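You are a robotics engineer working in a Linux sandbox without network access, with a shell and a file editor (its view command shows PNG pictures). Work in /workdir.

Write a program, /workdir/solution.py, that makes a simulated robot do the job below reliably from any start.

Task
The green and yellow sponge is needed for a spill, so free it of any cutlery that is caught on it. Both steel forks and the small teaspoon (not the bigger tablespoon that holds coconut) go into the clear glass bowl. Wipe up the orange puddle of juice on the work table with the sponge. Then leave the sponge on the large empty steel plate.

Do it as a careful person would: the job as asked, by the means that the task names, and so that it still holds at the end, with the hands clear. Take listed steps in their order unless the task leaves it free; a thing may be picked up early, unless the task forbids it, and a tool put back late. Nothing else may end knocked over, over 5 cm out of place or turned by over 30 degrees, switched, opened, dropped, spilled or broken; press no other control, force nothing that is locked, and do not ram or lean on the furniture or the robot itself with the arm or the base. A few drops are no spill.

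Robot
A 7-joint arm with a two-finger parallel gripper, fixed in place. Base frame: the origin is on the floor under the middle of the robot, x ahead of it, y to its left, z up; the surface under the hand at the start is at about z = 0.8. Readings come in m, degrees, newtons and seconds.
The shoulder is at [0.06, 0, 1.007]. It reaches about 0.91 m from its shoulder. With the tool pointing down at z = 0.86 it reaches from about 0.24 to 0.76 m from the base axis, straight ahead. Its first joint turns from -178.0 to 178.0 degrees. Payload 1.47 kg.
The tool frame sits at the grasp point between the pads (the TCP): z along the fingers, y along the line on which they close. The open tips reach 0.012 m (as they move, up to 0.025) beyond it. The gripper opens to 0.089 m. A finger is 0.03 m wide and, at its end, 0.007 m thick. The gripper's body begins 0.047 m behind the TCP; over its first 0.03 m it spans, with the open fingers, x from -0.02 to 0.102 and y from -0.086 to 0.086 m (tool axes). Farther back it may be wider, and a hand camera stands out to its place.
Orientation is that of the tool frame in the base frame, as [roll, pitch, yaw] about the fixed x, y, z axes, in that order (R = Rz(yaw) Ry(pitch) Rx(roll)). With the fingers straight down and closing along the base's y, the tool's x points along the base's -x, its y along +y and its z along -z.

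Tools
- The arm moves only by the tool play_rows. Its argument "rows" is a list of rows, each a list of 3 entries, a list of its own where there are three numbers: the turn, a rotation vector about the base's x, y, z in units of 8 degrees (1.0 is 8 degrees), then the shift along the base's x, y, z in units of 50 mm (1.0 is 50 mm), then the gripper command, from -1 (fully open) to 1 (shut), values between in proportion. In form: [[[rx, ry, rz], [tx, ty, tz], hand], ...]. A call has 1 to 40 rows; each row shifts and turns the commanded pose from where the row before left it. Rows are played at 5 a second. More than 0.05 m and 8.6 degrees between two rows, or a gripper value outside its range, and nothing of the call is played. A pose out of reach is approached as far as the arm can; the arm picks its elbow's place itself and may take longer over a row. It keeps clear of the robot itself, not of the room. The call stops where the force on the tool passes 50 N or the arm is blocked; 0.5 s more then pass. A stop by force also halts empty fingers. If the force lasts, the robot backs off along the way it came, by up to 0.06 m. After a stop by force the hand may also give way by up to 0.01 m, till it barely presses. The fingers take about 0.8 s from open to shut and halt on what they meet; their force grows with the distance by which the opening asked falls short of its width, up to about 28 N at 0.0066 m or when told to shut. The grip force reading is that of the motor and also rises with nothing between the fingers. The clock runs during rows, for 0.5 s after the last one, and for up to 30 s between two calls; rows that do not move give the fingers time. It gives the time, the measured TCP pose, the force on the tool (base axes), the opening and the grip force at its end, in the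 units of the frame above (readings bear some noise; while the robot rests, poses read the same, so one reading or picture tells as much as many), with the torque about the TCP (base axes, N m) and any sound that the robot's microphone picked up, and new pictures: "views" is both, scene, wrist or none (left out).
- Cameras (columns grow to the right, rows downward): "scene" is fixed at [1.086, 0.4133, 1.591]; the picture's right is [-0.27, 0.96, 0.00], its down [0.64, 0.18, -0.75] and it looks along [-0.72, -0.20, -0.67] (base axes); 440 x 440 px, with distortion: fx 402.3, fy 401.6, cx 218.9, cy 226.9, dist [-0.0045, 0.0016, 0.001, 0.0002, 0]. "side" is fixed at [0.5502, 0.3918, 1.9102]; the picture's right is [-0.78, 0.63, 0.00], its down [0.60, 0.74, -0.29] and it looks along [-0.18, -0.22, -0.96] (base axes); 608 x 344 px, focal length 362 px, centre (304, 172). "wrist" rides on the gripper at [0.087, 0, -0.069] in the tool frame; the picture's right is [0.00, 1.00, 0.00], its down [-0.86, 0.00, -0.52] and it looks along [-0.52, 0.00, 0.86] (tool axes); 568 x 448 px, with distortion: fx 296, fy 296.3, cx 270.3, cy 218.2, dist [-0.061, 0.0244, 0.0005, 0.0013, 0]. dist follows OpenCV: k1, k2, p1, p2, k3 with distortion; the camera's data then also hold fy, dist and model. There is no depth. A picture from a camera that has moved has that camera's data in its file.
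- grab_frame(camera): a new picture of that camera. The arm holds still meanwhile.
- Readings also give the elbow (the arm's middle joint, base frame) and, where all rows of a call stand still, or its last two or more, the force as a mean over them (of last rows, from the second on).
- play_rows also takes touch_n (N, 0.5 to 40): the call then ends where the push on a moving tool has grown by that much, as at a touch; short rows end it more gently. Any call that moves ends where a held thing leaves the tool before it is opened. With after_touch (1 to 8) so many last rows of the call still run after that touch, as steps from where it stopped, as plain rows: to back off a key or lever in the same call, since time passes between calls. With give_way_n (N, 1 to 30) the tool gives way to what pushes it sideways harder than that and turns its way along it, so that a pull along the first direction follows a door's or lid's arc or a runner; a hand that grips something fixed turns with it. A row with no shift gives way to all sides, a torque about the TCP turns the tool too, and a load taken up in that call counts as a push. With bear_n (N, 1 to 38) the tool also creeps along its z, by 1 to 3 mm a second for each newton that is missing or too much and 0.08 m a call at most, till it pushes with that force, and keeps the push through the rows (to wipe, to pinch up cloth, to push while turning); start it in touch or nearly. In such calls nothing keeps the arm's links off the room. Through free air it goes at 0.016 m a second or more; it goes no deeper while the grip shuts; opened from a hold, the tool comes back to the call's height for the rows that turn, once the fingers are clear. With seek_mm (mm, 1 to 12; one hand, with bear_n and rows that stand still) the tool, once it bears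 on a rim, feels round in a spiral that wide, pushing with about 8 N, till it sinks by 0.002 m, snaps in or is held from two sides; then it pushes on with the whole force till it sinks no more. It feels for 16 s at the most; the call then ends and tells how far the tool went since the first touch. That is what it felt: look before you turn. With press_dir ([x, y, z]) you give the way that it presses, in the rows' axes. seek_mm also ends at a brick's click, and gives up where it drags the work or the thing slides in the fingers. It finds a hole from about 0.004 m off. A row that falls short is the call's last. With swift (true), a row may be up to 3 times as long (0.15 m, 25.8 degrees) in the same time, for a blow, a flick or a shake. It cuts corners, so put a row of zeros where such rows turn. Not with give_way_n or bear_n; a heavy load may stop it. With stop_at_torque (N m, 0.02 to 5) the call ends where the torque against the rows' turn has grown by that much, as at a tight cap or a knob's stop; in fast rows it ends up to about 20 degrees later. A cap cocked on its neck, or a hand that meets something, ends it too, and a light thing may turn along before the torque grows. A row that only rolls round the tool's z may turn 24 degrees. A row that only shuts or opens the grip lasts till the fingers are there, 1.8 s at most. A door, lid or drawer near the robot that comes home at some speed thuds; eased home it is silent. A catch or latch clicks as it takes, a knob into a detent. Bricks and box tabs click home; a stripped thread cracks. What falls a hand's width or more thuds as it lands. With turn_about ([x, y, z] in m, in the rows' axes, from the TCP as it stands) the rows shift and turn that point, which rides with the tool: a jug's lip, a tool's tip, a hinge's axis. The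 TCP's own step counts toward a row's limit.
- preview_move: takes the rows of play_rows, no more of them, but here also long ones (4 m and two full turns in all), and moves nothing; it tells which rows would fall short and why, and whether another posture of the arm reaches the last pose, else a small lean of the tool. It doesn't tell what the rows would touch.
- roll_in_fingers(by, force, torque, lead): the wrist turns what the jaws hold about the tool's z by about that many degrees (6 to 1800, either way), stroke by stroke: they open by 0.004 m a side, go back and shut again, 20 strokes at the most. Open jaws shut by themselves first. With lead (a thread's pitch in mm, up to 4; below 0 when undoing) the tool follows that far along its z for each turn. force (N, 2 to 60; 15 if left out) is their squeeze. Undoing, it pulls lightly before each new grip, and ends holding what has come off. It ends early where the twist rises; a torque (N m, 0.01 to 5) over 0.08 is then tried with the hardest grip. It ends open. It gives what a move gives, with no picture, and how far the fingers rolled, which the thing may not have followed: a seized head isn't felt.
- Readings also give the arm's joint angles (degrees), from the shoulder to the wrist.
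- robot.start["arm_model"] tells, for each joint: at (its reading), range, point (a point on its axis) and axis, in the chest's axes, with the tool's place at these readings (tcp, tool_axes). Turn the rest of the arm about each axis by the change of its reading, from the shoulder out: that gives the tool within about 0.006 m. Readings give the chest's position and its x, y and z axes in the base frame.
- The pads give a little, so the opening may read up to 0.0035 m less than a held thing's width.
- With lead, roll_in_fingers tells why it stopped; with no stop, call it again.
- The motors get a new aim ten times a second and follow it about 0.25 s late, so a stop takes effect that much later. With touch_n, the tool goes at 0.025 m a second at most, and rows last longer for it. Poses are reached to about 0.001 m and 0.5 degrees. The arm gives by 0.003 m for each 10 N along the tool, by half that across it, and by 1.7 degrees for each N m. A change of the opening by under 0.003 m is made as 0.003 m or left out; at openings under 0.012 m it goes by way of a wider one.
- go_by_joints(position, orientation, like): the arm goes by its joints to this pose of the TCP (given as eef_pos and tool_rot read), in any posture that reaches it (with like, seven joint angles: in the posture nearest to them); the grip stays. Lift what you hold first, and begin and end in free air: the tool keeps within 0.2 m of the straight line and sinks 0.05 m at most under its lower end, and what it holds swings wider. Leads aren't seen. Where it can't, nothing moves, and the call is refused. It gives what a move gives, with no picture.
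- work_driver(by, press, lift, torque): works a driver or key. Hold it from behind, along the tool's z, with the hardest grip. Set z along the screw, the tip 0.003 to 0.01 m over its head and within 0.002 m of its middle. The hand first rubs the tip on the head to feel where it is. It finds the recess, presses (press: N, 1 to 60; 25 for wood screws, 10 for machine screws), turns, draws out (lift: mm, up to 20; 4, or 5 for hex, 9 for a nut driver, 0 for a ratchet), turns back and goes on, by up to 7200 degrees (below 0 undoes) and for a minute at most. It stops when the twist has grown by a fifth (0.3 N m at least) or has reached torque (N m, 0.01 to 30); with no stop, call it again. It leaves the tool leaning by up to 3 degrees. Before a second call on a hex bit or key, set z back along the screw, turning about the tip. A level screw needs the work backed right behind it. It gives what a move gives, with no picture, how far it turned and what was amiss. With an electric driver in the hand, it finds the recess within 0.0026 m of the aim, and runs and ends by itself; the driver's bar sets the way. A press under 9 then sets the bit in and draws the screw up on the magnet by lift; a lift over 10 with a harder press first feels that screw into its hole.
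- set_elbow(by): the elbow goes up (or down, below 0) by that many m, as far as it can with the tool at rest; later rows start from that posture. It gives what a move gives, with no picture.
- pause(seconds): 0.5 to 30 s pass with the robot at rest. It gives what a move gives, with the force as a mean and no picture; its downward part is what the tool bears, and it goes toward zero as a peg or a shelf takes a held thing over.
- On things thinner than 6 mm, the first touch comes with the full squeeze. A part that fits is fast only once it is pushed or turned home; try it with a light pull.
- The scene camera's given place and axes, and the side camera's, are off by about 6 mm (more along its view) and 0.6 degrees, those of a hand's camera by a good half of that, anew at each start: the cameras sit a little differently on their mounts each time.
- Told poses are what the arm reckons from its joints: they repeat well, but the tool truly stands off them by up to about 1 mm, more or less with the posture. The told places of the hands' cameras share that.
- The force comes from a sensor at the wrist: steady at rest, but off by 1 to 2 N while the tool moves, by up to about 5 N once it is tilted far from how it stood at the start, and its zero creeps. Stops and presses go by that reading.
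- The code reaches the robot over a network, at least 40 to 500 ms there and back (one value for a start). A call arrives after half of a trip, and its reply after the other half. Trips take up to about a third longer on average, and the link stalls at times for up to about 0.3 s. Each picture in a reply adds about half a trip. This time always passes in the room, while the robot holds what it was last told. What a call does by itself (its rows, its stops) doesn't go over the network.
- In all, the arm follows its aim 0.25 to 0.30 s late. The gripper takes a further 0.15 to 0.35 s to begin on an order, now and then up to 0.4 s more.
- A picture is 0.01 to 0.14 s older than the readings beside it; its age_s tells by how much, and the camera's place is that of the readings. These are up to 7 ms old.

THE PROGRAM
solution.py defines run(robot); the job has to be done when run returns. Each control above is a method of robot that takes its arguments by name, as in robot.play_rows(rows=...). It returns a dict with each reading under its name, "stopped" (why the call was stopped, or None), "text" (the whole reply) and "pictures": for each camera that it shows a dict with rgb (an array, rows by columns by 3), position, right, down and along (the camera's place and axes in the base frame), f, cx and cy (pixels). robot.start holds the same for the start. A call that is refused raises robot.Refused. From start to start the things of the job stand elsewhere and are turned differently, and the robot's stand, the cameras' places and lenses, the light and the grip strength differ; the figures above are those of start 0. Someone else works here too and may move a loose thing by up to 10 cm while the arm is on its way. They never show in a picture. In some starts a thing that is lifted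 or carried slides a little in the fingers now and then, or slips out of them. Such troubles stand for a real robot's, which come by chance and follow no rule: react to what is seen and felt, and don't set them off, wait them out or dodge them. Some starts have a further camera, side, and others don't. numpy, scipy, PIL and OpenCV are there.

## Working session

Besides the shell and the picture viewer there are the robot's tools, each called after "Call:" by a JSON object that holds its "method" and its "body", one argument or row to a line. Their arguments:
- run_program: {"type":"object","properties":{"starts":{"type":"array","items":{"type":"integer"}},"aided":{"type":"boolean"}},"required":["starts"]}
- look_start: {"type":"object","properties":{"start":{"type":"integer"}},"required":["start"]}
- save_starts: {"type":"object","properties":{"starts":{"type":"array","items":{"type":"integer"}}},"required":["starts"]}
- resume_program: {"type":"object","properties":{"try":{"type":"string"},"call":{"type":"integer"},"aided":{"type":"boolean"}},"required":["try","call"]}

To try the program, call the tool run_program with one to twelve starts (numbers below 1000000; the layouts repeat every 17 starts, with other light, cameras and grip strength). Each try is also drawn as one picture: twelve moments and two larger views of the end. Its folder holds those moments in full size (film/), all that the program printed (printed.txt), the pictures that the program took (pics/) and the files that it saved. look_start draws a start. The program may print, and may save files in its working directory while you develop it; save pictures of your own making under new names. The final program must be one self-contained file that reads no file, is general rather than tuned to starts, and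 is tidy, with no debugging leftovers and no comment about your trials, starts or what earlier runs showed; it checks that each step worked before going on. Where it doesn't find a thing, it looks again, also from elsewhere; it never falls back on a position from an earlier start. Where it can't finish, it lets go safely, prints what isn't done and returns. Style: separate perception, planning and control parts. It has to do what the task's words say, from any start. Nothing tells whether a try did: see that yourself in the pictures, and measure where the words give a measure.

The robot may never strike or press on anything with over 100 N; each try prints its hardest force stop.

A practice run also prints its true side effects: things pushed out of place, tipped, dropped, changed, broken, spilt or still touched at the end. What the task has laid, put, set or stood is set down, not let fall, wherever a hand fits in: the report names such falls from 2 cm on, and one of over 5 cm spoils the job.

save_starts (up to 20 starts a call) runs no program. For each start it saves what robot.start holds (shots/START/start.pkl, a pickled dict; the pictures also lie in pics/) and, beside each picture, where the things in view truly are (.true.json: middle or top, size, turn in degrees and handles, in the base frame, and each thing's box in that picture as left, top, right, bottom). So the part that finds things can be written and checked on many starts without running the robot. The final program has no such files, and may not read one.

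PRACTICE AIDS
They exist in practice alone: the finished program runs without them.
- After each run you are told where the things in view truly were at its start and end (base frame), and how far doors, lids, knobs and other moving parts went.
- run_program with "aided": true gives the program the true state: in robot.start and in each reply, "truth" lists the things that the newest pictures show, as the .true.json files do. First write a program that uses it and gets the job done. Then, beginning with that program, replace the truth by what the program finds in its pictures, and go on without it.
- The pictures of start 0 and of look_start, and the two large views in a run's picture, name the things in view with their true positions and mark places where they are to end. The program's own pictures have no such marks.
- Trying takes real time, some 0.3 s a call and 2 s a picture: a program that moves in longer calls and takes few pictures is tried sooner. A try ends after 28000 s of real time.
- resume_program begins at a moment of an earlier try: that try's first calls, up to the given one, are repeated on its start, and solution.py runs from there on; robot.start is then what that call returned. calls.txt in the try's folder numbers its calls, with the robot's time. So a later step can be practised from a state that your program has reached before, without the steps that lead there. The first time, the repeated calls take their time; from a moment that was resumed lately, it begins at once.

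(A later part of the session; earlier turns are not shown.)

```bash
cd /workdir; cat src/f_plan.py src/g_control.py
```

```text
# ======================================================================================
# Planning
# ======================================================================================

CRUISE_Z = 1.02
LOOK_OPENING = 0.026
PINCH_OPENING = 0.017
RELEASE_OPENING = 0.022
SPONGE_SQUEEZE = 0.045


def cheapest_first(ranked):
    """The options of a list of (cost, option), in order."""
    return [option for _, option in sorted(ranked, key=lambda entry: entry[0])]


def in_reach(pose):
    """A rough test by the place of the wrist."""
    outward = unit(azimuth(pose.place))
    wrist = pose.backed(0.247).place - 0.076 * outward - SHOULDER
    return np.linalg.norm(wrist) < 0.633 and wrist @ outward > 0.1


def within_reach(pose):
    """The nearest pose further in or further out that the arm reaches."""
    outward = unit(azimuth(pose.place))
    options = (pose.shifted(shift * outward) for shift in sorted(np.arange(-30, 31) / 100, key=abs))
    return next((option for option in options if in_reach(option)), pose)


def aloft(pose):
    """The pose backed along the fingers until it is above all things."""
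    return within_reach(pose.backed(max(CRUISE_Z - pose.place[2], 0) / -pose.axes[2, 2]))


def at_ease(pose):
    """A high pose in the middle of the arm's range, on the same side."""
    return Pose(from_shoulder(azimuth(pose.place), 0.45, CRUISE_Z + 0.1), azimuth(pose.place))


def between(start, goal, step, turn):
    """Poses from start to goal, both included, on a sweep about the shoulder."""
    ends = np.array([[azimuth(pose.place), apart(pose.place, SHOULDER), pose.place[2], pose.heading, pose.pitch,
                      pose.roll] for pose in (start, goal)])
    change = ends[1] - ends[0]
    length = np.linalg.norm([np.radians(change[0]) * ends[:, 1].max(), *change[1:3]])
    count = int(max(1, np.ceil(length / step), np.ceil(np.linalg.norm(change[3:]) / turn)))
    return [Pose(from_shoulder(*values[:3]), *values[3:]) for values in np.linspace(*ends, count + 1)]


def route(start, goal):
    """Stops on the way between two high poses: the arm swings and turns at the smaller radius."""
    radii = [apart(pose.place, SHOULDER) for pose in (start, goal)]
    goal = replace(goal, heading=azimuth(goal.place) + wrap(goal.heading - azimuth(goal.place)))
    if apart(start.place, goal.place) < 0.12 and abs(start.heading - goal.heading) < 45:
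        return [goal]
    radius = np.clip(min(radii), 0.36, 0.58)
    return [replace(pose, place=from_shoulder(azimuth(pose.place), radius, max(pose.place[2], CRUISE_Z)))
            for pose in (start, goal)] + [goal]


def skimming(path, body, terrain, dish, place):
    """A path set just high enough to clear what is seen, low things that are not, and the dish if it is moved."""
    points = np.array([pose.to_base(body) for pose in path])
    floor = TABLE_Z + np.maximum(dish.height * (apart(points, place) < dish.radius + 0.1), 0.045)
    rises = np.maximum(terrain.intrusion(points, 0.018), (floor - points[..., 2]).max(1)) + 0.025
    heights = np.array([pose.place[2] for pose in path]) + rises
    steps = np.abs(np.subtract.outer(*[np.arange(len(path))] * 2))
    return [pose.at_height(z) for pose, z in zip(path, (heights - 0.018 * steps).max(1))]


def hazard(path, terrain):
    """A cost for what may come of a slip on this path: a long fall, or one near the table's edge."""
    places = np.array([pose.place for pose in path])
    brink = np.maximum(1 - terrain.grid.value_at(terrain.inland, places) / 0.2, 0)
    return (20 * (places[:, 2] - TABLE_Z) ** 2 + 2 * brink ** 2).sum()


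def plan_carry(start, goal, body, terrain, dish, place):
    """A low way well inside the table's edge to above a pose in a dish, where the hand tilts; [] if there is none."""
    level = replace(goal, pitch=start.pitch, roll=start.roll)
    sweep, ranked = between(start, level, 0.018, 7.0), []
    for bulge in np.arange(-8, 5) * 0.05 * apart(start.place, goal.place):
        bends = bulge * np.sin(np.linspace(0, np.pi, len(sweep)))
        path = [pose.shifted(bend * unit(azimuth(pose.place))) for pose, bend in zip(sweep, bends)]
        path = skimming(path + between(level, goal, 0.018, 7.0)[1:], body, terrain, dish, place)
        if all(in_reach(pose) for pose in path):
            ranked.append((hazard(path, terrain), path))
    return next(iter(cheapest_first(ranked)), [])


def survey_stations(middle, number):
    """Looks straight down over the table; each further survey looks from other places."""
    offsets = np.array([-60, -45, -28, -12, 4, 20, 36, 50]) + (0, 8, -8)[number % 3]
    radii = [(0.38, 0.56), (0.62, 0.33), (0.46, 0.65)][number % 3]
    return [Pose(from_shoulder(middle + offset, radii[k % 2], 1.17), middle + offset, CAMERA_DOWN_PITCH)
            for k, offset in enumerate(offsets)]


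def overhead(place, turns=(0, 60, -60, 90, -90), height=0.34):
    """A look straight down at a place, which the fingers do not hide."""
    options = [Pose(place, heading, CAMERA_DOWN_PITCH).bringing(
        CAMERA_ON_TOOL, at_height(place - 0.06 * unit(heading), TABLE_Z + height))
        for heading in azimuth(place) + np.array(turns)]
    return next((option for option in options if in_reach(option)), within_reach(options[0]))


def flanks(piece):
    """Looks straight down on both sides of a piece, which show how close its tall neighbours stand."""
    ahead = piece.place + 0.05 * unit(azimuth(piece.place))
    return [overhead(ahead + across * unit(piece.yaw + 90), turns=[0]) for across in (-0.06, 0.06)]


def past_the_sponge(place):
    """A look down at a place over the front edge of the held sponge."""
    heading = azimuth(place) + 60
    return within_reach(Pose(at_height(place - 0.045 * unit(heading), CRUISE_Z), heading))


def crowding(terrain, pose, hand, floor):
    """A cost for the hand coming close to, or into, anything above the floor on its way in to a pose."""
    points = np.vstack([pose.backed(distance).to_base(hand) for distance in (0.0, 0.03, 0.06)])
    points[:, 2] = np.maximum(points[:, 2], floor + 0.005)
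    costs = {0.012: 1.5, 0.003: 4.0, -0.006: 4.0, -0.015: 4.0}
    return sum(cost for margin, cost in costs.items() if terrain.intrusion(points, margin) > 0)


@dataclass(frozen=True)
class Pinch:
    """A way to take a piece: how far toward its head, and how the hand is turned and leaned to it."""
    along: float
    turn: float
    pitch: float
    roll: float

    def pose(self, piece):
        """The pose where the finger tips, about to shut, just touch what the piece lies on."""
        tips = np.vstack([finger_tiers(PINCH_OPENING, side)[0] for side in (-1, 1)])
        pose = Pose(piece.spot(self.along), piece.yaw + self.turn, self.pitch, self.roll)
        return pose.backed((pose.to_base(tips)[:, 2].min() - piece.place[2]) / pose.axes[2, 2])

    def awkwardness(self, piece):
        """Upright is best, and at the neck, which stands highest and is where the piece balances."""
        shallow = abs(self.roll) * (piece.spot(self.along - 0.015)[2] < piece.place[2] + 0.008)
        return (abs(self.along + 0.003) / 0.01 + 2.5 * (self.turn == 0) + abs(self.pitch) / 8 + (self.pitch < 0)
                + abs(self.roll) / 5 + shallow / 3)


PLAIN_PINCH = Pinch(-0.003, 180, 0, 0)


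def is_hemmed_in(piece, terrain):
    return crowding(terrain, PLAIN_PINCH.pose(piece), hand_points(LOOK_OPENING), piece.place[2]) > 2


def plan_pinches(piece, terrain, failed):
    """Ways to take a piece, the best first; after failed ones, room counts for more."""
    hand, ranked = hand_points(LOOK_OPENING), []
    offsets = [along for along in (-0.003, -0.016, -0.03, -0.045) if along > -0.25 * piece.kind.length]
    for way in itertools.product(offsets, (180, 0), (0, 12, -12, 22, -22, 32), (0, 9, -9, 17, -17)):
        pinch = Pinch(*way)
        pose = pinch.pose(piece)
        if in_reach(pose) and in_reach(pose.backed(0.11)):
            room = (1 + len(failed)) * crowding(terrain, pose, hand, piece.place[2])
            ranked.append((pinch.awkwardness(piece) + room + 3 * failed.count(pinch), pinch))
    return cheapest_first(ranked)


def plan_shove(piece, sponge):
    """The ends of a stroke with shut fingers that moves the sponge off a piece on the table, if it is too close."""
    fingers = PLAIN_PINCH.pose(piece).to_base(np.vstack([finger_tiers(LOOK_OPENING, side)[2] for side in (-1, 1)]))
    if sponge is None or piece.is_on_sponge or not sponge.covers(fingers, 0.002).any():
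        return None
    away = unit(piece.yaw + 90) * np.sign(unit(piece.yaw + 90) @ (sponge.place - piece.place))
    side = sponge.place + ((sponge.points - sponge.place) @ away).min() * away
    heading = azimuth(side) + wrap(piece.yaw - azimuth(side), 180)
    start = Pose(at_height(side - 0.014 * away, TABLE_Z + 0.018 + tip_reach(0.0)), heading)
    return start, start.shifted(0.036 * away)


def plan_into_bowl(kind, held, taken_at, bowl, terrain, shunned):
    """Poses that lay a held piece deep in the bowl, if possible not at a shunned heading; the best first."""
    hand, middle, ranked = hand_points(RELEASE_OPENING), (held.min(0) + held.max(0)) / 2, []
    for turn, less in itertools.product(range(-180, 180, 20), (0, 8, 16)):
        heading = azimuth(bowl) + turn
        pose = Pose(bowl, heading, taken_at.pitch + kind.rest_slope - less).bringing(middle, bowl)
        shifts = lattice(np.arange(0, 0.05, 0.004), np.arange(-2, 3) * 0.012, [0.0]) @ level_axes(heading)
        rises = np.maximum(terrain.intrusion(shifts[:, None] + pose.to_base(held)),
                           terrain.intrusion(shifts[:, None] + pose.to_base(hand), 0.006))
        pose = pose.shifted(shifts[rises.argmin()] + rises.min() * UP)
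        if in_reach(pose) and in_reach(pose.shifted(0.13 * UP)):
            tried = sum(abs(wrap(heading - other)) < 35 for other in shunned)
            twist = abs(turn) / 30000 + max(abs(heading - taken_at.heading) - 200, 0) / 5000
            ranked.append((rises.min() + twist + max(pose.pitch - 40, 0) / 1500 + 0.03 * tried, pose))
    return cheapest_first(ranked)


def laid_piece(piece, pose, held, pinch):
    """The held piece as it lies when let go at this pose."""
    slope = (pose.pitch - pinch.pitch) * (1 if pinch.turn else -1)
    laid = replace(piece, outline=piece.outline.sloped(slope), yaw=pose.heading - pinch.turn)
    return replace(laid, place=laid.place + pose.to_base(held).mean(0) - laid.points.mean(0))


def sponge_grip(sponge, turn, along=0.0):
    return Pose(at_height(sponge.place + along * unit(sponge.yaw), SPONGE_TOP + 0.002), sponge.yaw + turn)


def plan_sponge_grips(sponge, terrain):
    """Ways (turn, along) to take the sponge across its width, the best first."""
    def cost(way):
        pose = sponge_grip(sponge, *way)
        return (crowding(terrain, pose, hand_points(FULLY_OPEN), TABLE_Z + 0.01) + 200 * abs(way[1])
                + abs(wrap(pose.heading - azimuth(pose.place))) / 180)

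    return sorted(itertools.product((0, 180), (0.0, -0.015, 0.015)), key=cost)


def plan_wipe(wet, held, terrain):
    """Corners of a path to and fro over the wet points that keeps the held sponge off other things."""
    body, options = np.vstack([held, hand_points(SPONGE_SQUEEZE)]), []
    for turn in range(-90, 91, 15):
        heading = azimuth(wet.mean(0)) + turn
        axes = level_axes(heading)
        local = wet @ axes.T
        middle, half = (local.max(0) + local.min(0)) / 2, (local.max(0) - local.min(0)) / 2
        length, width = max(half[0] + 0.01, 0.035), max(half[1] - 0.01, 0.01)
        corners, swept = [], np.zeros(len(wet), bool)
        for number, across in enumerate(np.linspace(-width, width, int(np.ceil(width / 0.0125)) + 1)):
            lane = middle + lattice(np.linspace(-length, length, 15) * (-1) ** number, [across], [0.0])
            poses = [Pose(at_height(spot, SPONGE_TOP + 0.006), heading) for spot in lane @ axes]
            free = [k for k, pose in enumerate(poses) if terrain.intrusion(pose.to_base(body), 0.012) < 0]
            if len(free) > 3 and free[-1] - free[0] == len(free) - 1:
                corners += [poses[free[0]], poses[free[-1]]]
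                swept |= (np.abs(local[:, None, :2] - lane[free, :2]) < (0.015, 0.015)).all(2).any(1)
        if corners and all(in_reach(pose) for pose in corners):
            options.append((swept.mean() - 0.004 * len(corners) - half[1], corners))
    return max(options, key=lambda option: option[0])[1] if options else []


def plan_onto_plate(held, plate, terrain):
    """Poses that set the held sponge on the plate, the best first."""
    hand, ranked = hand_points(0.08), []
    bottom = np.array([*held[:, :2].mean(0), held[:, 2].max()])
    for inset, pitch, turn in itertools.product((0.0, 0.015, 0.03), (0, 10, 20), (0, 45, -45, 90, -90)):
        spot = plate - inset * unit(azimuth(plate)) + PLATE.face[0, 1] * UP
        pose = Pose(plate, azimuth(plate) + turn, pitch).bringing(bottom, spot)
        if in_reach(pose) and in_reach(pose.backed(0.06)):
            room = crowding(terrain, pose, hand, TABLE_Z + 0.02)
            ranked.append((100 * inset + pitch / 2 + abs(turn) / 180 + room, pose))
    return cheapest_first(ranked)


# ======================================================================================
# Control
# ======================================================================================

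class Setback(Exception):
    """A step did not work; it may after a new look."""


class FellShort(Setback):
    """The arm did not get to a pose in its present posture."""


class Arm:
    """Moves the hand, and knows its pose and what it holds."""

    def __init__(self, robot):
        self.robot, self.reading = robot, robot.start
        self.finger_command = float(np.clip(1 - 2 * self.reading["width"] / FULLY_OPEN, -1, 1))
        self.mounting = None
        self.held = None

    @property
    def pose(self):
        """The hand's pose; its heading counts whole turns as the last joint does."""
        axes = Rotation.from_euler("xyz", self.reading["tool_rot"], degrees=True).as_matrix()
        pose = Pose.from_axes(self.reading["eef_pos"], axes)
        by_joint = azimuth(pose.place) - self.reading["joint angles"][6]
        return replace(pose, heading=by_joint + wrap(pose.heading - by_joint))

    @property
    def tips_z(self):
        tips = [finger_tiers(self.reading["width"], side)[0] for side in (-1, 1)]
        return self.pose.to_base(np.vstack(tips))[:, 2].min()

    @property
    def body(self):
        """Points all over the hand and what it holds, in the tool frame."""
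        return np.vstack([hand_points(self.reading["width"]), self.held])

    @property
    def is_gripping(self):
        return self.reading["width"] > 0.0012 and self.reading["grip_force"] > 2.5

    def rows(self, path):
        return [[(Rotation.from_matrix(b.axes @ a.axes.T).as_rotvec(degrees=True) / 8).tolist(),
                 ((b.place - a.place) / 0.05).tolist(), self.finger_command] for a, b in zip(path, path[1:])]

    def path(self, goals, step):
        path = [self.pose]
        for goal in goals:
            path += between(path[-1], goal, step, 7.0)[1:]
        return path

    def play(self, path, **options):
        """Follow a path; tell whether a touch that was asked for ended it."""
        rows = self.rows(path)
        for first in range(0, len(rows), 40):
            self.reading = self.robot.play_rows(rows=rows[first:first + 40], **options)
            stop, aim = self.reading["stopped"], path[min(first + 40, len(rows))]
            if self.held is not None and not self.is_gripping:
                raise Setback("what the hand held has slipped out")
            if stop and "touch_n" in options and "changed by" in stop:
                return True
            if stop:
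                raise Setback(f"the arm was stopped: {stop}")
            if apart(self.pose.place, aim.place) > 0.012 or abs(wrap(self.pose.heading - aim.heading)) > 6:
                raise FellShort("the arm fell short of a pose")
        return False

    def move(self, goal, step=0.025, **options):
        """Go to a pose nearby, turning the short way."""
        heading = self.pose.heading + wrap(goal.heading - self.pose.heading)
        return self.play(self.path([replace(goal, heading=heading)], step), **options)

    def feel_down(self, goal, step, force):
        """Go toward a pose until the hand touches something; tell whether it did."""
        return self.move(goal, step, touch_n=force)

    def rise(self):
        if self.pose.place[2] < CRUISE_Z - 0.01:
            self.move(within_reach(self.pose.at_height(CRUISE_Z)))

    def back_out(self):
        """Back away a little along the fingers."""
        if self.pose.place[2] < CRUISE_Z - 0.05:
            self.move(self.pose.backed(0.04), 0.012)

    def withdraw(self):
        self.back_out()
        self.rise()

    def glide(self, stops):
        """Go through these poses; tell whether the arm got to the last without its elbow swinging out."""
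        with contextlib.suppress(FellShort):
            self.play(self.path(stops, 0.04 if self.held is None else 0.025))
            return abs(self.reading["joint angles"][2]) < 30
        return False

    def fly(self, stops):
        """Go through high poses; if the arm cannot, go to the last by the joints."""
        goal = stops[-1]
        if not (self.glide(stops) or self.take_posture(goal)
                or self.take_posture(at_ease(self.pose)) and self.take_posture(goal)):
            raise FellShort("the arm finds no way to a pose")

    def travel(self, goal):
        """Go high over everything to a pose, or to the nearest one above it."""
        self.rise()
        self.fly(route(self.pose, aloft(goal)))

    def take_posture(self, goal):
        """Go to a high pose with the elbow up; tell whether the robot could."""
        orientation = Rotation.from_matrix(goal.axes).as_euler("xyz", degrees=True)
        like = [azimuth(goal.place), -30, 0, 120, 0, 60, azimuth(goal.place) - goal.heading]
        try:
            self.reading = self.robot.go_by_joints(position=goal.place.tolist(), orientation=orientation.tolist(),
                                                   like=like)
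        except self.robot.Refused:
            return False
        return True

    def reaches(self, goal):
        """Ask the robot whether it can go to a low pose by the usual way."""
        stops = route(self.pose, aloft(goal))
        goal = replace(goal, heading=stops[-1].heading)
        path = [self.pose]
        for stop in (*stops, goal):
            path += between(path[-1], stop, 0.1, 25.0)[1:]
        return "fall short" not in self.robot.preview_move(rows=self.rows(path))["text"]

    def grip(self, width):
        self.finger_command = float(np.clip(1 - 2 * width / FULLY_OPEN, -1, 1))
        self.reading = self.robot.play_rows(rows=[[[0, 0, 0], [0, 0, 0], self.finger_command]] * 2)

    def release(self, width):
        self.held = None
        self.grip(width)

    def rub(self, corners, force):
        """Slide along these corners, bearing down with this force."""
        for corner in corners:
            self.move(corner.at_height(self.pose.place[2]), 0.008, bear_n=force)

    def look(self):
        picture = self.robot.grab_frame(camera="wrist")["pictures"]["wrist"]
        return View(picture, (self.pose, self.reading["width"], self.held), self.mounting)

    def look_from(self, pose):
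        """Look from this pose, or from as near to it as the arm gets."""
        with contextlib.suppress(FellShort):
            self.travel(pose)
        return self.look()
```

```bash
cd /workdir; cat src/b_view.py src/d_colour.py
```

```text
# ======================================================================================
# Perception: cameras
# ======================================================================================

class Grid:
    """A level raster: columns along the bearing yaw, rows to the left of it."""

    def __init__(self, centre, size, cell, yaw=0.0):
        self.cell, self.yaw = cell, yaw
        self.axes = level_axes(yaw)[:2, :2]
        columns, rows = (int(round(s / cell)) | 1 for s in size)
        self.shape = (rows, columns)
        self.origin = np.asarray(centre)[:2] - np.array([columns // 2, rows // 2]) * cell @ self.axes

    def to_world(self, cells):
        return self.origin + np.asarray(cells, float) * self.cell @ self.axes

    def to_cells(self, points):
        return (np.asarray(points)[..., :2] - self.origin) @ self.axes.T / self.cell

    def value_at(self, layer, point):
        return sample(layer.astype(np.float32), self.to_cells(point))

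    def points(self, z):
        rows, columns = np.indices(self.shape)
        return np.dstack([self.to_world(np.dstack([columns, rows])), np.broadcast_to(z, self.shape)])


def sample(image, pixels, outside=0):
    """Interpolated values of an image at (column, row) places of any array shape."""
    pixels = np.asarray(pixels, np.float32)
    flat = pixels.reshape(-1, 2)
    padded = np.zeros((-(-len(flat) // 1024) * 1024, 2), np.float32)
    padded[:len(flat)] = flat
    values = cv2.remap(image, padded.reshape(-1, 1024, 2), None, cv2.INTER_LINEAR, borderValue=(outside,) * 4)
    return values.reshape(len(padded), -1)[:len(flat)].reshape(pixels.shape[:-1] + image.shape[2:])


def blur(image, sigma):
    return cv2.GaussianBlur(image, (0, 0), sigma)


def morph(image, operation, radius):
    """A morphological operation with a disc of this radius in cells."""
    disc = cv2.getStructuringElement(cv2.MORPH_ELLIPSE, (2 * int(round(radius)) + 1,) * 2)
    if image.dtype == bool:
        return cv2.morphologyEx(image.astype(np.uint8), operation, disc) > 0
    return cv2.morphologyEx(image, operation, disc)


def hull(cells):
    """The convex hull of the marked cells."""
    filled = np.zeros(cells.shape, np.uint8)
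    if cells.any():
        cv2.fillConvexPoly(filled, cv2.convexHull(cv2.findNonZero(cells.astype(np.uint8))), 1)
    return filled > 0


class View:
    """One picture with its camera; for the hand camera, tool is (pose, opening, points of what is held)."""

    def __init__(self, picture, tool=None, mounting=None):
        self.rgb = np.ascontiguousarray(picture["rgb"], np.float32)
        self.told_place = np.array(picture["position"], float)
        self.told_axes = np.array([picture["right"], picture["down"], picture["along"]], float)
        self.focal = np.array([picture["f"], picture.get("fy", picture["f"])], float)
        self.centre = np.array([picture["cx"], picture["cy"]], float)
        self.lens = np.array(picture.get("dist", np.zeros(5)), float)
        self.tool = tool
        self.remount(np.zeros(6) if mounting is None else mounting)
        self.mask_hand()

    def remount(self, error):
        """Correct the camera by its mounting error: a shift and a small turn in its own axes."""
        self.place = self.told_place + error[:3] @ self.told_axes
        self.axes = Rotation.from_rotvec(error[3:]).as_matrix().T @ self.told_axes

    def mask_hand(self):
        """Mark the pixels that show the room and not the fingers or what they hold."""
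        hand = np.zeros(self.rgb.shape[:2], np.uint8)
        if self.tool is not None:
            pose, width, held = self.tool
            fingers = [finger_tiers(width, side) for side in (-1, 1)]
            parts = [np.vstack(pair) for tiers in fingers for pair in zip(tiers, tiers[1:])]
            for part in parts + ([] if held is None else [held]):
                cv2.fillConvexPoly(hand, cv2.convexHull(self.project(pose.to_base(part)).astype(np.int32)), 1)
            hand[int(0.92 * len(hand)):] = 1
        self.usable = 1 - cv2.dilate(hand, np.ones((15, 15), np.uint8)).astype(np.float32)
        self.usable[:2] = self.usable[-2:] = self.usable[:, :2] = self.usable[:, -2:] = 0

    def project(self, points):
        local = (np.asarray(points, float) - self.place) @ self.axes.T
        depth = np.maximum(local[..., 2], 1e-3)
        x, y = np.clip(local[..., 0] / depth, -1.8, 1.8), np.clip(local[..., 1] / depth, -1.8, 1.8)
        k1, k2, p1, p2, k3 = self.lens
        r2 = x * x + y * y
        gain = 1 + r2 * (k1 + r2 * (k2 + r2 * k3))
        bent = [x * gain + 2 * p1 * x * y + p2 * (r2 + 2 * x * x), y * gain + p1 * (r2 + 2 * y * y) + 2 * p2 * x * y]
        return np.stack(bent, -1) * self.focal + self.centre

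    def rays(self, pixels):
        """Directions through these pixels, in the camera's axes."""
        matrix = np.array([[self.focal[0], 0, self.centre[0]], [0, self.focal[1], self.centre[1]], [0, 0, 1]])
        flat = cv2.undistortPoints(np.asarray(pixels, float).reshape(-1, 1, 2), matrix, self.lens).reshape(-1, 2)
        return np.column_stack([flat, np.ones(len(flat))])

    def meet(self, rays, z):
        """Where these rays meet the level plane at height z."""
        directions = rays @ self.axes
        return self.place + directions * (z - self.place[2]) / np.minimum(directions[:, 2:], -1e-3)

    def from_above(self, grid, z):
        """The picture redrawn on the grid at height z, and where it is valid."""
        pixels = self.project(grid.points(z)).astype(np.float32)
        return (cv2.remap(self.rgb, pixels, None, cv2.INTER_LINEAR, borderMode=cv2.BORDER_REPLICATE),
                cv2.remap(self.usable, pixels, None, cv2.INTER_LINEAR) > 0.99)

    def sees(self, points):
        return sample(self.usable, self.project(points)) > 0.99


def fuse(views, grid, z, feature, layers):
    """Mean over the views of a feature of the plane at height z; steep views count most."""
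    total = np.zeros((layers, *grid.shape), np.float32)
    weights = np.zeros(grid.shape, np.float32)
    points = grid.points(z)
    for view in views:
        rgb, valid = view.from_above(grid, z)
        if valid.any():
            x, y, width, height = cv2.boundingRect(valid.astype(np.uint8))
            part = np.s_[y:y + height, x:x + width]
            steepness = (view.place[2] - z) / np.linalg.norm(points[part] - view.place, axis=2)
            weight = (valid[part] * steepness ** 4).astype(np.float32)
            total[(slice(None), *part)] += weight * feature(rgb[part])
            weights[part] += weight
    return total / np.maximum(weights, 1e-6)


def grain(rgb, fine=0.8, coarse=4.0):
    """The fine texture of a picture, free of slow changes of light."""
    grey = rgb.mean(2)
    return blur(grey, fine) - blur(grey, coarse)


def table_matches(first, second, grid, half=12, search=9):
    """Pairs of places at which two maps of the table show the same bits of wood grain."""
    (a, a_valid), (b, b_valid) = first, second
    reach = half + search
    shared = cv2.erode((a_valid & b_valid).astype(np.uint8), np.ones((2 * reach + 1,) * 2, np.uint8),
                       borderValue=0)
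    pairs = []
    for row, column in np.argwhere(shared[::20, ::20]) * 20:
        fit = cv2.matchTemplate(b[row - reach:row + reach + 1, column - reach:column + reach + 1],
                                a[row - half:row + half + 1, column - half:column + half + 1], cv2.TM_CCOEFF_NORMED)
        _, best, _, (u, v) = cv2.minMaxLoc(fit)
        if best > 0.7 and 0 < u < 2 * search and 0 < v < 2 * search:
            du = 0.5 * (fit[v, u + 1] - fit[v, u - 1]) / max(2 * best - fit[v, u + 1] - fit[v, u - 1], 1e-6)
            dv = 0.5 * (fit[v + 1, u] - fit[v - 1, u]) / max(2 * best - fit[v + 1, u] - fit[v - 1, u], 1e-6)
            pairs.append([(column, row), (column + u - search + du, row + v - search + dv)])
    return grid.to_world(np.reshape(pairs, (-1, 2, 2)))


def table_ties(views, grid):
    """For each two views that overlap: their numbers and their matching places."""
    maps = [(grain(rgb), valid) for rgb, valid in (view.from_above(grid, TABLE_Z) for view in views)]
    ties = [(i, j, table_matches(maps[i], maps[j], grid)) for i, j in itertools.combinations(range(len(views)), 2)]
    return [(i, j, pairs) for i, j, pairs in ties if len(pairs) >= 8]


def align(views, grid):
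    """Shift each view by the millimetre or two that it disagrees with the others about the table's grain."""
    ties, own = table_ties(views, grid), np.eye(len(views))
    if ties:
        gaps = [np.median(pairs[:, 1] - pairs[:, 0], axis=0) for _, _, pairs in ties]
        shifts = np.linalg.lstsq([own[i] - own[j] for i, j, _ in ties], gaps, rcond=1e-6)[0]
        for view, shift in zip(views, shifts):
            view.place = view.place + (*shift, 0.0)


def calibrate(views, grid):
    """Mounting error of the hand camera, such that all views agree about the table's grain."""
    ties = []
    for i, j, pairs in table_ties(views, grid):
        points = np.dstack([pairs, np.full((len(pairs), 2), TABLE_Z)])
        ties.append([(view, view.rays(view.project(points[:, k]))) for k, view in enumerate((views[i], views[j]))])
    spread = np.array([0.003] * 3 + [0.006] * 3)

    def misfit(scaled):
        for view in views:
            view.remount(scaled * spread)
        gaps = [(a.meet(a_rays, TABLE_Z) - b.meet(b_rays, TABLE_Z))[:, :2].ravel() for (a, a_rays), (b, b_rays) in ties]
        return np.concatenate([gap / 0.001 for gap in gaps] + [scaled])

    error = optimize.least_squares(misfit, np.zeros(6), loss="soft_l1").x * spread
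    for view in views:
        view.remount(error)
        view.mask_hand()
    return error


# ======================================================================================
# Perception: things known by their colour
# ======================================================================================

SPONGE_FIT = 0.35
DROP_AREA = 0.005 ** 2


def colour_layers(rgb):
    return np.moveaxis(blur(rgb, 0.8), -1, 0)


def is_green(red, green, blue):
    return np.minimum(green - red, green - blue) > 0.04 * (red + green + blue + 30)


def is_yellow(red, green, blue):
    return (np.minimum(red, green) - blue > 0.11 * (red + green + blue + 30)) & (np.abs(green - red) < 0.13 * red)


def find_sponge(views, grid):
    """The sponge by its top, green or (turned over) yellow, or None."""
    for is_face in (is_green, is_yellow):
        face = is_face(*fuse(views, grid, SPONGE_TOP, colour_layers, 3)).astype(np.float32)
        near = Grid(grid.to_world(cv2.minMaxLoc(blur(face, 0.02 / grid.cell))[3]), (0.16, 0.16), 0.001)
        face = is_face(*fuse(views, near, SPONGE_TOP, colour_layers, 3)).astype(np.float32)
        whole, points, fits = morph(face, cv2.MORPH_CLOSE, 14), near.points(SPONGE_TOP), []
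        for yaw in range(0, 180, 2):
            model = Sponge(points[80, 80], yaw, 1.0)
            top, surround = model.covers(points[20:-20, 20:-20]), model.covers(points[20:-20, 20:-20], 0.008)
            _, score, _, cell = cv2.minMaxLoc(cv2.filter2D(whole, -1, (2.0 * top - surround) / top.sum(),
                                                           borderType=cv2.BORDER_CONSTANT))
            fits.append((score, yaw, cell))
        score, yaw, cell = max(fits)
        if score > SPONGE_FIT:
            sponge = Sponge(at_height(near.to_world(cell), SPONGE_TOP), yaw, 1.0)
            return replace(sponge, bare=face[sponge.covers(points, -0.006)].mean())
    return None


def shows_sponge(view):
    """Whether the sponge fills the gap between the fingers."""
    spots = view.tool[0].to_base(lattice(np.linspace(-0.015, 0.015, 7), np.linspace(-0.01, 0.01, 5), [0.003]))
    colours = sample(view.rgb, view.project(spots)).T
    return (is_green(*colours) | is_yellow(*colours)).mean() > 0.6


def find_puddle(views, grid):
    """The cells of the one wide, evenly orange patch on the table, or None."""
    colours = fuse(views, grid, TABLE_Z, colour_layers, 3)
    red, green, blue = colours
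    hue = (green - blue) / np.maximum(red - blue, 1)
    glow = (red - blue) * ((hue > 0.3) & (hue < 0.72) & (red - blue > 0.2 * (red + blue)))
    _, least, _, (column, row) = cv2.minMaxLoc(morph(glow.astype(np.float32), cv2.MORPH_ERODE, 0.016 / grid.cell))
    if least < 35:
        return None
    alike = resembles(colours, colours[:, row, column], 0.16)
    labels, _ = ndimage.label(morph(alike, cv2.MORPH_OPEN, 0.004 / grid.cell))
    return ndimage.binary_fill_holes(labels == labels[row, column]) if labels[row, column] else None


def resembles(colours, colour, tolerance):
    """Where the colour layers are like this colour: in brightness within the tolerance, closer in tint."""
    ratio = np.log((colours + 5) / (np.reshape(colour, (3, 1, 1)) + 5))
    return (np.abs(ratio.mean(0)) < tolerance) & (np.abs(ratio - ratio.mean(0)).max(0) < tolerance / 2)


class Spill:
    """The puddle's cells, with the colours in and around it, as seen before wiping."""

    def __init__(self, views, grid, cells):
        self.grid, self.cells = grid, cells
        self.colours = fuse(views, grid, TABLE_Z, colour_layers, 3)
        self.points = grid.points(TABLE_Z)[cells][::5]
        self.middle = self.points.mean(0)

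    def widened(self, margin):
        return morph(self.cells, cv2.MORPH_DILATE, margin / self.grid.cell)

    def left_in(self, view):
        """The points that are still nearer to the juice's orange than to the table's brown, if more than a drop."""
        colours = fuse([view], self.grid, TABLE_Z, colour_layers, 3)
        around = self.widened(0.03) & ~self.widened(0.01) & colours.any(0) & self.colours.any(0)
        colours *= np.median((self.colours[:, around] + 1) / (colours[:, around] + 1), axis=1).reshape(3, 1, 1)
        old, new = (red - blue for red, _, blue in (self.colours, colours))
        wet = (new > (np.median(old[self.cells]) + np.median(old[around])) / 2) & self.widened(0.003)
        wet = morph(wet, cv2.MORPH_OPEN, 0.002 / self.grid.cell)
        return self.grid.points(TABLE_Z)[wet & (wet.sum() * self.grid.cell ** 2 > DROP_AREA)][::5]


def find_spill(views, place):
    grid = Grid(place, (0.22, 0.22), 0.001)
    cells = find_puddle(views, grid)
    return None if cells is None else Spill(views, grid, cells)
```

```bash
cd /workdir; cat src/e_terrain.py; cat dev/t52.py; cat dev/t53.py; cat dev/slip2.py; cat dev/hooks.py
```

```text
# ======================================================================================
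# Perception: what stands in the hand's way
# ======================================================================================

def table_evidence(views, grid):
    """For each view, the cells where it shows the bare table, and those where something hides it."""
    shots = [view.from_above(grid, TABLE_Z) for view in views]
    slopes = [np.gradient(grain(rgb, 0.9, 5.0))[::-1] for rgb, _ in shots]
    valid = [morph(valid, cv2.MORPH_ERODE, 4) for _, valid in shots]
    best = np.full((len(views), *grid.shape), -np.inf, np.float32)
    for i, j in itertools.combinations(range(len(views)), 2):
        shared, baseline = valid[i] & valid[j], grid.axes @ (views[j].place - views[i].place)[:2]
        if shared.any() and np.linalg.norm(baseline) > 0.06:
            du, dv = (baseline / np.linalg.norm(baseline)).tolist()
            a, b = (np.tanh((slopes[k][0] * du + slopes[k][1] * dv) / 2) for k in (i, j))
            likeness = blur(a * b, 3.5) / np.sqrt(blur(a * a, 3.5) * blur(b * b, 3.5) + 1e-4)
            best[[i, j]] = np.maximum(best[[i, j]], np.where(shared, likeness, -np.inf))
    bare = np.array([morph(layer > 0.55, cv2.MORPH_OPEN, 3) for layer in best])
    return bare, ~bare & np.isfinite(best) & hull(bare.any(0))


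class Terrain:
    """The heights of all that stands around some places, and how far inside the table's edge each cell is."""

    def __init__(self, places):
        self.centre = (np.min(places, 0) + np.max(places, 0)) / 2
        self.size = np.ptp(places, axis=0)[:2] + 0.48
        self.grid = Grid(self.centre, self.size, 0.003)
        self.points = self.grid.points(TABLE_Z)
        self.heights = np.full(self.grid.shape, TABLE_Z, np.float32)
        self.inland = np.zeros(self.grid.shape, np.float32)
        self.widened = {}

    def carve(self, views, known_points):
        """Besides the known things, take as solid what hides the table in two views and is seen through in none."""
        table = Grid(self.centre, self.size + 0.32, 0.002)
        bare, hidden = table_evidence(views, table)
        inland = table.cell * ndimage.distance_transform_edt(hull(morph(bare.any(0), cv2.MORPH_OPEN, 10)))
        self.inland = table.value_at(inland, self.points)
        levels, verdicts, solid = TABLE_Z + np.arange(0.01, 0.19, 0.01), hidden - np.float32(100) * bare, []
        for z in levels:
            votes = np.zeros(self.grid.shape, np.float32)
            for view, vote in zip(views, verdicts):
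                stretch = (view.place[2] - TABLE_Z) / (view.place[2] - z)
                votes += sample(vote, table.to_cells(view.place + (self.points - view.place) * stretch))
            solid.append(morph(votes > 1.5, cv2.MORPH_OPEN, 1))
        lumps, _ = ndimage.label(solid & ~self.near(known_points, 0.024), np.ones((3, 3, 3)))
        on_table = np.setdiff1d(lumps[:2], [0])
        for z, layer in zip(levels, lumps):
            self.heights[np.isin(layer, on_table)] = z

    def near(self, points, margin):
        """The cells within the margin of any of these points."""
        cells = np.zeros(self.grid.shape, np.uint8)
        for cell in np.rint(self.grid.to_cells(points)).astype(int).tolist():
            cv2.circle(cells, cell, round(margin / self.grid.cell), 1, -1)
        return cells > 0

    def put_dish(self, dish, place):
        radius = apart(self.points, place)
        self.heights[radius < dish.radius] = TABLE_Z + np.interp(radius[radius < dish.radius], *dish.face.T)

    def put_sponge(self, sponge):
        self.heights[sponge.covers(self.points)] = SPONGE_TOP

    def put_piece(self, points):
        """Add a piece of cutlery by the points of its outline."""
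        for point in points:
            spot = self.near([point], 0.005)
            self.heights[spot] = np.maximum(self.heights[spot], point[2] + 0.004)

    def intrusion(self, points, margin=0.0):
        """How deep the deepest of these points (last but one axis) lies in things widened by the margin."""
        if margin not in self.widened:
            operation = cv2.MORPH_DILATE if margin > 0 else cv2.MORPH_ERODE
            self.widened[margin] = morph(self.heights, operation, abs(margin) / self.grid.cell)
        return (sample(self.widened[margin], self.grid.to_cells(points), TABLE_Z) - points[..., 2]).max(-1)


# ======================================================================================
# Perception: what is known of the table
# ======================================================================================

class Scene:
    """The last known places of the things of the job."""
    CLOSE_RANGE = 0.18

    def __init__(self):
        self.dishes = {BOWL: None, PLATE: None}
        self.sponge = None
        self.puddle = None
        self.loose = []
        self.stowed = []
        self.tablespoon = []
        self.first_seen = []
        self.refuted = []
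        self.survey_views = []
        self.surveyed_points = np.empty((0, 3))

    def missing(self, besides=()):
        """The kinds of cutlery that are not in the bowl, nor among these pieces."""
        kinds = [FORK, FORK, TEASPOON]
        for piece in (*self.stowed, *besides):
            kinds.remove(piece.kind)
        return kinds

    def next_piece(self):
        """What lies on the sponge comes first; then what has been moved, as it may lie on top of another."""
        def urgency(piece):
            moved = not any(piece.coincides(other) for other in self.first_seen)
            return piece.is_on_sponge, moved, piece.kind.length, piece.score

        return max(self.loose, key=urgency)

    def note_dish(self, dish, place):
        """What lies in the bowl goes where the bowl goes."""
        if dish is BOWL and self.stowed:
            self.stowed = [replace(piece, place=piece.place + place - self.dishes[BOWL]) for piece in self.stowed]
        self.dishes[dish] = place

    def note_survey(self, views, grid):
        self.loose, self.tablespoon = [], []
        self.note(views, grid, np.ones(grid.shape, bool), close=False)
        self.survey_views, self.surveyed_points = views, self.known_points()
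        self.first_seen = self.first_seen or list(self.loose)

    def note_close_look(self, views, place):
        self.loose = [piece for piece in self.loose if apart(piece.place, place) > self.CLOSE_RANGE - 0.02]
        grid = Grid(place, (0.58, 0.58), 0.0015)
        align(views, grid)
        self.note(views, grid, apart(grid.points(TABLE_Z), place) < self.CLOSE_RANGE, close=True)

    def note(self, views, grid, allowed, close):
        """Take in all that these views show of the allowed cells."""
        edges, table = Edges(views, grid), grid.points(TABLE_Z)
        for dish in self.dishes:
            place = find_dish(edges, dish, allowed)
            if place is not None:
                self.note_dish(dish, place)
        sponge = find_sponge(views, grid)
        if any(grid.value_at(allowed, seen.place) for seen in (sponge, self.sponge) if seen is not None):
            self.sponge = sponge
        if self.puddle is None:
            wet = find_puddle(views, grid)
            self.puddle = None if wet is None else table[wet]
        if self.missing(besides=self.loose):
            reachable = (apart(table, SHOULDER) > 0.15) & (apart(table, SHOULDER) < 0.87)
            self.note_cutlery(edges, allowed & reachable, sponge, close)

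    def is_plausible(self, piece):
        """No piece lies under the bowl's foot, nor where it has twice been looked for in vain."""
        bowl = self.dishes[BOWL]
        misses = sum(other.kind is piece.kind and apart(other.place, piece.place) < 0.012 for other in self.refuted)
        return misses < 2 and (bowl is None or apart(piece.points, bowl).min() > BOWL.face[0, 0])

    def note_cutlery(self, edges, allowed, sponge, close):
        """Look for the pieces whose place is not known; after the first survey they may have tumbled."""
        wanted, bowl = self.missing(besides=self.loose), self.dishes[BOWL]
        if bowl is not None:
            allowed = allowed & (apart(edges.grid.points(TABLE_Z), bowl) > 0.07)
        shapes = any_way_up if self.survey_views else face_up
        candidates = [piece for piece in cutlery_candidates(edges, wanted, shapes, allowed, sponge)
                      if self.is_plausible(piece) and (not close or is_distinct(piece, edges.views))]
        known = [replace(piece, score=np.inf) for piece in self.tablespoon]
        found = assign(known + candidates, [*wanted, TABLESPOON], taken=self.loose + self.stowed)
        self.tablespoon = [piece for piece in found if piece.kind is TABLESPOON]
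        self.loose += [piece for piece in found if piece.kind is not TABLESPOON]

    def known_points(self):
        """Points all over the things whose shape is known."""
        things = [dish.points(place) for dish, place in self.dishes.items() if place is not None]
        things += [thing.points for thing in (self.sponge, *self.loose, *self.stowed) if thing is not None]
        return np.vstack([np.empty((0, 3)), *things])

    def terrain(self, places, views, leaving_out=None):
        """What stands around some places: the known things but one, and whatever else the views show."""
        terrain = Terrain(places)
        if views:
            terrain.carve(views, np.vstack([self.surveyed_points, self.known_points()]))
        for dish, place in self.dishes.items():
            if place is not None:
                terrain.put_dish(dish, place)
        if self.sponge is not None and self.sponge is not leaving_out:
            terrain.put_sponge(self.sponge)
        for piece in self.loose + self.stowed:
            if piece is not leaving_out:
                terrain.put_piece(piece.points)
        return terrain

exec(open('/workdir/dev/lib.py').read())
bowl=np.array([0.55,0.0,0.8]); T=Terrain([bowl]); T.put_dish(BOWL,bowl)
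hand=hand_points(LOOK_OPENING)
for kind in (FORK,TEASPOON):
    print(kind.name,'cols: tangent offset; each: present / with tail+45 (crowding)')
    for d in (0.08,0.09,0.1,0.11,0.12,0.13,0.14):
        row=[]
        for off in (-0.06,-0.03,0,0.03,0.06):
            p=Piece(kind,kind.face_up,bowl+np.array([off,d,0]),0.0,1)
            def best(offsets,pitches,rolls):
                r=[]
                for w in itertools.product(offsets,(180,0),pitches,rolls):
                    q=Pinch(*w); r.append((crowding(T,q.pose(p),hand,0.8),abs(w[2])+2*abs(w[3]),w))
                return min(r)
            a=best([x for x in (-0.003,-0.016,-0.03,-0.045) if x>-0.25*kind.length],(0,12,22,32),(0,9,-9,17,-17))
            b=best([-0.003,0.012,0.012-kind.length/2],(0,22,32,45),(0,9,-9,17,-17))
            row.append('%4.1f/%4.1f %-17s'%(a[0],b[0],'%d,%d,%d,%d'%(b[2][0]*1000,*b[2][1:])))
        print(d,*row)
exec(open('/workdir/dev/lib.py').read())
from multiprocessing import Pool
cv2.setNumThreads(1)
fs=[f for r in sorted(glob.glob('/workdir/runs/01[5-9]_*')+glob.glob('/workdir/runs/025_*')) for f in sorted(glob.glob(r+'/p*_checkbowl.pkl'))+sorted(glob.glob(r+'/p*_countbowl.pkl'))[:2]]
def variants():
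    yield 'now',leaning,0.0,0.0015,4
    new=lambda k:[k.face_up.sloped(s) for s in (k.rest_slope+2,k.rest_slope-8,-k.rest_slope)]+[o.sloped(k.rest_slope-4) for o in k.tumbled]
    yield 'steep',new,-0.004,0.0015,4
    yield 'fine',new,-0.004,0.001,4
def work(f):
    r=os.path.dirname(f); v=load(f,cal(r))
    b=tru(v,'glass mixing bowl')
    if not b: return []
    bowl=at_height(b[0]['centre'],0.8); out=[]
    T=[(t['name'],Piece(FORK,FORK.face_up,np.array(t['centre']),t['yaw'],1)) for t in v.truth if t['name'] in('fork','teaspoon') and apart(t['centre'],bowl)<0.07]
    for name,shapes,dz,cell,cnt in variants():
        edges=Edges([v],Grid(bowl,(0.28,0.28),cell)); allowed=apart(edges.grid.points(0.0),bowl)<0.06
        for kind in (FORK,TEASPOON):
            hints=match_cutlery(edges,kind,shapes,TABLE_Z+kind.rest_height+dz,ALL_YAWS,allowed,cnt)
            for i,(n,t) in enumerate([x for x in T if x[0]==kind.name]+[(None,None)]):
                others=[p for _,p in T if p is not t]
                fits=[refit(h,[v],0.004,3) for h in assign(hints,[kind]*6,others)]
                fits=[p for p in fits if not any(p.coincides(o) for o in others)]
                if t is not None: fits=[p for p in fits if p.coincides(t)]
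                out.append((name,kind.name,t is not None,len(T),max([p.score-2*p.outline.doubt for p in fits],default=0),f[14:]))
    return out
if __name__=='__main__':
    fs=fs[::2]; print(len(fs))
    with Pool(2) as P: R=sum(P.map(work,fs),[])
    pickle.dump(R,open('/workdir/dev/inbowl.pk','wb'))
    for name in ('now','steep','fine'):
        for k in ('fork','teaspoon'):
            pos=np.array([r[4] for r in R if r[:3]==(name,k,True)]); neg=np.array([r[4] for r in R if r[:3]==(name,k,False)])
            print(name,k,len(pos),'pos',np.percentile(pos,[0,5,10,25,50,75]).round(2),'neg',np.percentile(neg,[50,90,97,100]).round(2))

import os as _os, random as _rnd
_rnd.seed(_os.urandom(8))
_S2 = dict(next=False, done=set())
_pc2 = plan_carry
def plan_carry(start, goal, body, terrain, dish, place):
    p = _pc2(start, goal, body, terrain, dish, place)
    key = len(_JOB[0].scene.stowed)
    if p and key not in _S2['done'] and dish is BOWL:
        _S2['done'].add(key); d = _rnd.uniform(0.06, 0.2)
        _S2['next'] = next((i for i, q in enumerate(p) if apart(q.place, place) < d), len(p) - 1) + 1
    elif p and dish is PLATE and 'p' not in _S2['done'] and _rnd.random() < 0.6:
        _S2['done'].add('p'); _S2['next'] = _rnd.randint(len(p) // 2, len(p))
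    return p
_JOB = [None]; _ji = Job.__init__
def _ji2(self, robot): _ji(self, robot); _JOB[0] = self
Job.__init__ = _ji2
_gl2 = Arm.glide
def _g2(self, stops):
    cut, _S2['next'] = _S2['next'], False
    if not cut: return _gl2(self, stops)
    _gl2(self, stops[:cut])
    w = 1 - 2 * min(self.reading['width'] + 0.02, FULLY_OPEN) / FULLY_OPEN
    self.robot.play_rows(rows=[[[0, 0, 0], [0, 0, 0], w]] * 5)
    self.reading = self.robot.play_rows(rows=[[[0, 0, 0], [0, 0, 0], self.finger_command]] * 5)
    _log('DEV SLIP', _fmt(self.pose), 'from bowl %.3f' % apart(self.pose.place, _JOB[0].scene.dishes[BOWL]))
    return _gl2(self, [self.pose])
Arm.glide = _g2


# ---------------- development hooks ----------------
import pickle as _pk, traceback as _tb, time as _time
_LOG = open('log.txt', 'w'); _N = [0]; _ARM = [None]
def _log(*a):
    t = _ARM[0].reading['t'] if _ARM[0] else 0
    print('%6.1f' % t, *a, file=_LOG, flush=True)
def _fmt(x):
    if isinstance(x, Piece): return '%s(%.2f %s %.0f o%d)' % (x.kind.name, x.score, x.place.round(3).tolist(), wrap(x.yaw), next((r for r, o in zip((0, 180, 97, -97, 50, -50), any_way_up(x.kind)) if o is x.outline), -1))
    if isinstance(x, Pose): return 'Pose(%s h%.0f p%.0f r%.0f)' % (x.place.round(3).tolist(), x.heading, x.pitch, x.roll)
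    if isinstance(x, Sponge): return 'Sponge(%s %.0f %.2f)' % (x.place.round(3).tolist(), x.yaw, x.bare)
    if isinstance(x, np.ndarray): return str(x.round(3).tolist()) if x.size < 7 else 'arr(%d)' % (x.sum() if x.dtype == bool else len(x))
    if isinstance(x, (list, tuple)): return '[' + ' '.join(_fmt(i) for i in x[:5]) + ']'
    if isinstance(x, (float, np.floating)): return '%.3f' % x
    return str(x)[:90]
def _wrap(owner, name, extra=None):
    f = owner[name] if isinstance(owner, dict) else getattr(owner, name)
    def g(*a, **k):
        r = f(*a, **k); _log(name, _fmt(r) if r is not None or not extra else '', extra(*a) if extra else ''); return r
    if isinstance(owner, dict): owner[name] = g
    else: setattr(owner, name, g)
def _look(self):
    import sys
    _ARM[0] = self
    r = self.robot.grab_frame(camera='wrist'); p = r['pictures']['wrist']; _N[0] += 1
    fr = sys._getframe(1)
    while fr.f_code.co_name in ('look_from', '<listcomp>', 'g', 'look_into_bowl', 'look_from_both_sides'): fr = fr.f_back
    tag = fr.f_code.co_name.replace('_', '')
    _pk.dump(dict(p, cam='wrist', pos=self.pose.place, R=self.pose.axes, width=self.reading['width'], held=self.held, truth=r.get('truth')), open('p%03d_%s.pkl' % (_N[0], tag), 'wb'))
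    if self.mounting is not None: np.save('cal.npy', self.mounting)
    if tag != 'survey': _log('   pic', _N[0], tag, ' '.join('%s%s' % (t['name'][:4], np.round(t['centre'], 3).tolist()) for t in r.get('truth') or [] if t['name'] in ('fork', 'teaspoon', 'sponge') and apart(t['centre'], self.pose.place) < 0.12))
    return View(p, (self.pose, self.reading['width'], self.held), self.mounting)
Arm.look = _look
_st = lambda a, *x: '%s F%s w%.4f g%.1f' % (_fmt(a.pose), a.reading['wrist_force'], a.reading['width'], a.reading['grip_force'])
_wrap(Arm, 'feel_down', lambda a, goal, *x: _st(a) + ' goal z %.3f' % goal.place[2]); _wrap(Arm, 'grip', _st); _wrap(Arm, 'rub', _st); _wrap(Arm, 'take_posture', lambda a, *x: a.reading['joint angles'])
for _n in ('follow', 'first_in_reach', 'dish_shift', 'go_over'): _wrap(Job, _n)
for _n in ('find_in_bowl', 'find_sponge', 'find_puddle', 'plan_wipe'): _wrap(globals(), _n)
_wrap(Spill, 'left_in')
_wrap(Scene, 'note', lambda s, *a: '%s %s %s %s' % (_fmt(list(s.dishes.values())), _fmt(s.loose), _fmt(s.tablespoon), _fmt(s.puddle.mean(0)) if s.puddle is not None else None))
_reaches = Arm.reaches
def _r(self, goal):
    ok = _reaches(self, goal)
    if not ok: _log('   unreachable', _fmt(goal))
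    return ok
Arm.reaches = _r
def _si(self, msg):
    Exception.__init__(self, msg); a = _ARM[0]; _log('SETBACK', msg, _st(a) if a else ''); print('setback t=%.0f pic%d:' % (a.reading['t'] if a else 0, _N[0]), msg[:80])
Setback.__init__ = _si
_tp = Arm.take_posture
class _Spy:
    def __init__(s, r): s.r = r
    def __getattr__(s, n): return getattr(s.r, n)
    def go_by_joints(s, **k):
        try: return s.r.go_by_joints(**k)
        except s.r.Refused as e: _log('REFUSED', str(e)[:300], k); raise
_ai = Arm.__init__
def _ai2(self, robot): _ai(self, _Spy(robot))
Arm.__init__ = _ai2
_EL = [9, 0]
_play = Arm.play
def _p(self, path, **o):
    _ARM[0] = self
    try: return _play(self, path, **o)
    finally:
        e = self.reading['elbow'][2]
        if e < _EL[0]: _EL[:] = e, self.reading['t']
        if e < 1.03 or abs(self.reading['joint angles'][0]) > 150: _log('   elbow', self.reading['elbow'], self.reading['joint angles'], _fmt(self.pose))
Arm.play = _p
_run = run
def run(robot):
    try: _run(robot)
    except Exception: _log(_tb.format_exc()); print(_tb.format_exc()[-700:])
    _log('END cpu', _time.process_time(), 'lowest elbow', _EL)
_play3 = Arm.play
def _p3(self, path, **o):
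    h = self.held is not None; w = self.reading['width']
    try: return _play3(self, path, **o)
    finally:
        r = self.reading
        if h and (abs(r['width'] - w) > 0.0008 or (r['stopped'] and 'changed by' not in r['stopped'])): _log('   held', 'w %.4f->%.4f g%.1f' % (w, r['width'], r['grip_force']), _fmt(path[0]), '->', _fmt(self.pose), str(r['stopped'])[:150], [l for l in r['text'].split('\n') if 'sound' in l.lower()])
Arm.play = _p3
_wrap(globals(), 'plan_carry', lambda *a: '')
_pc = plan_carry
def plan_carry(*a):
    import io
    global _LOG
    keep, _LOG = _LOG, io.StringIO(); p = _pc(*a); _LOG = keep
    _log('carry', len(p), [round(q.place[2] * 100 - 80) for q in p[::4]], _fmt(p[-1]) if p else ''); return p
_gl = Arm.glide
def _g(self, stops):
    ok = _gl(self, stops)
    if not ok: _log('   GLIDE FAILED', _fmt(self.pose), '->', _fmt(stops[-1]), self.reading['joint angles'])
    return ok
Arm.glide = _g
```

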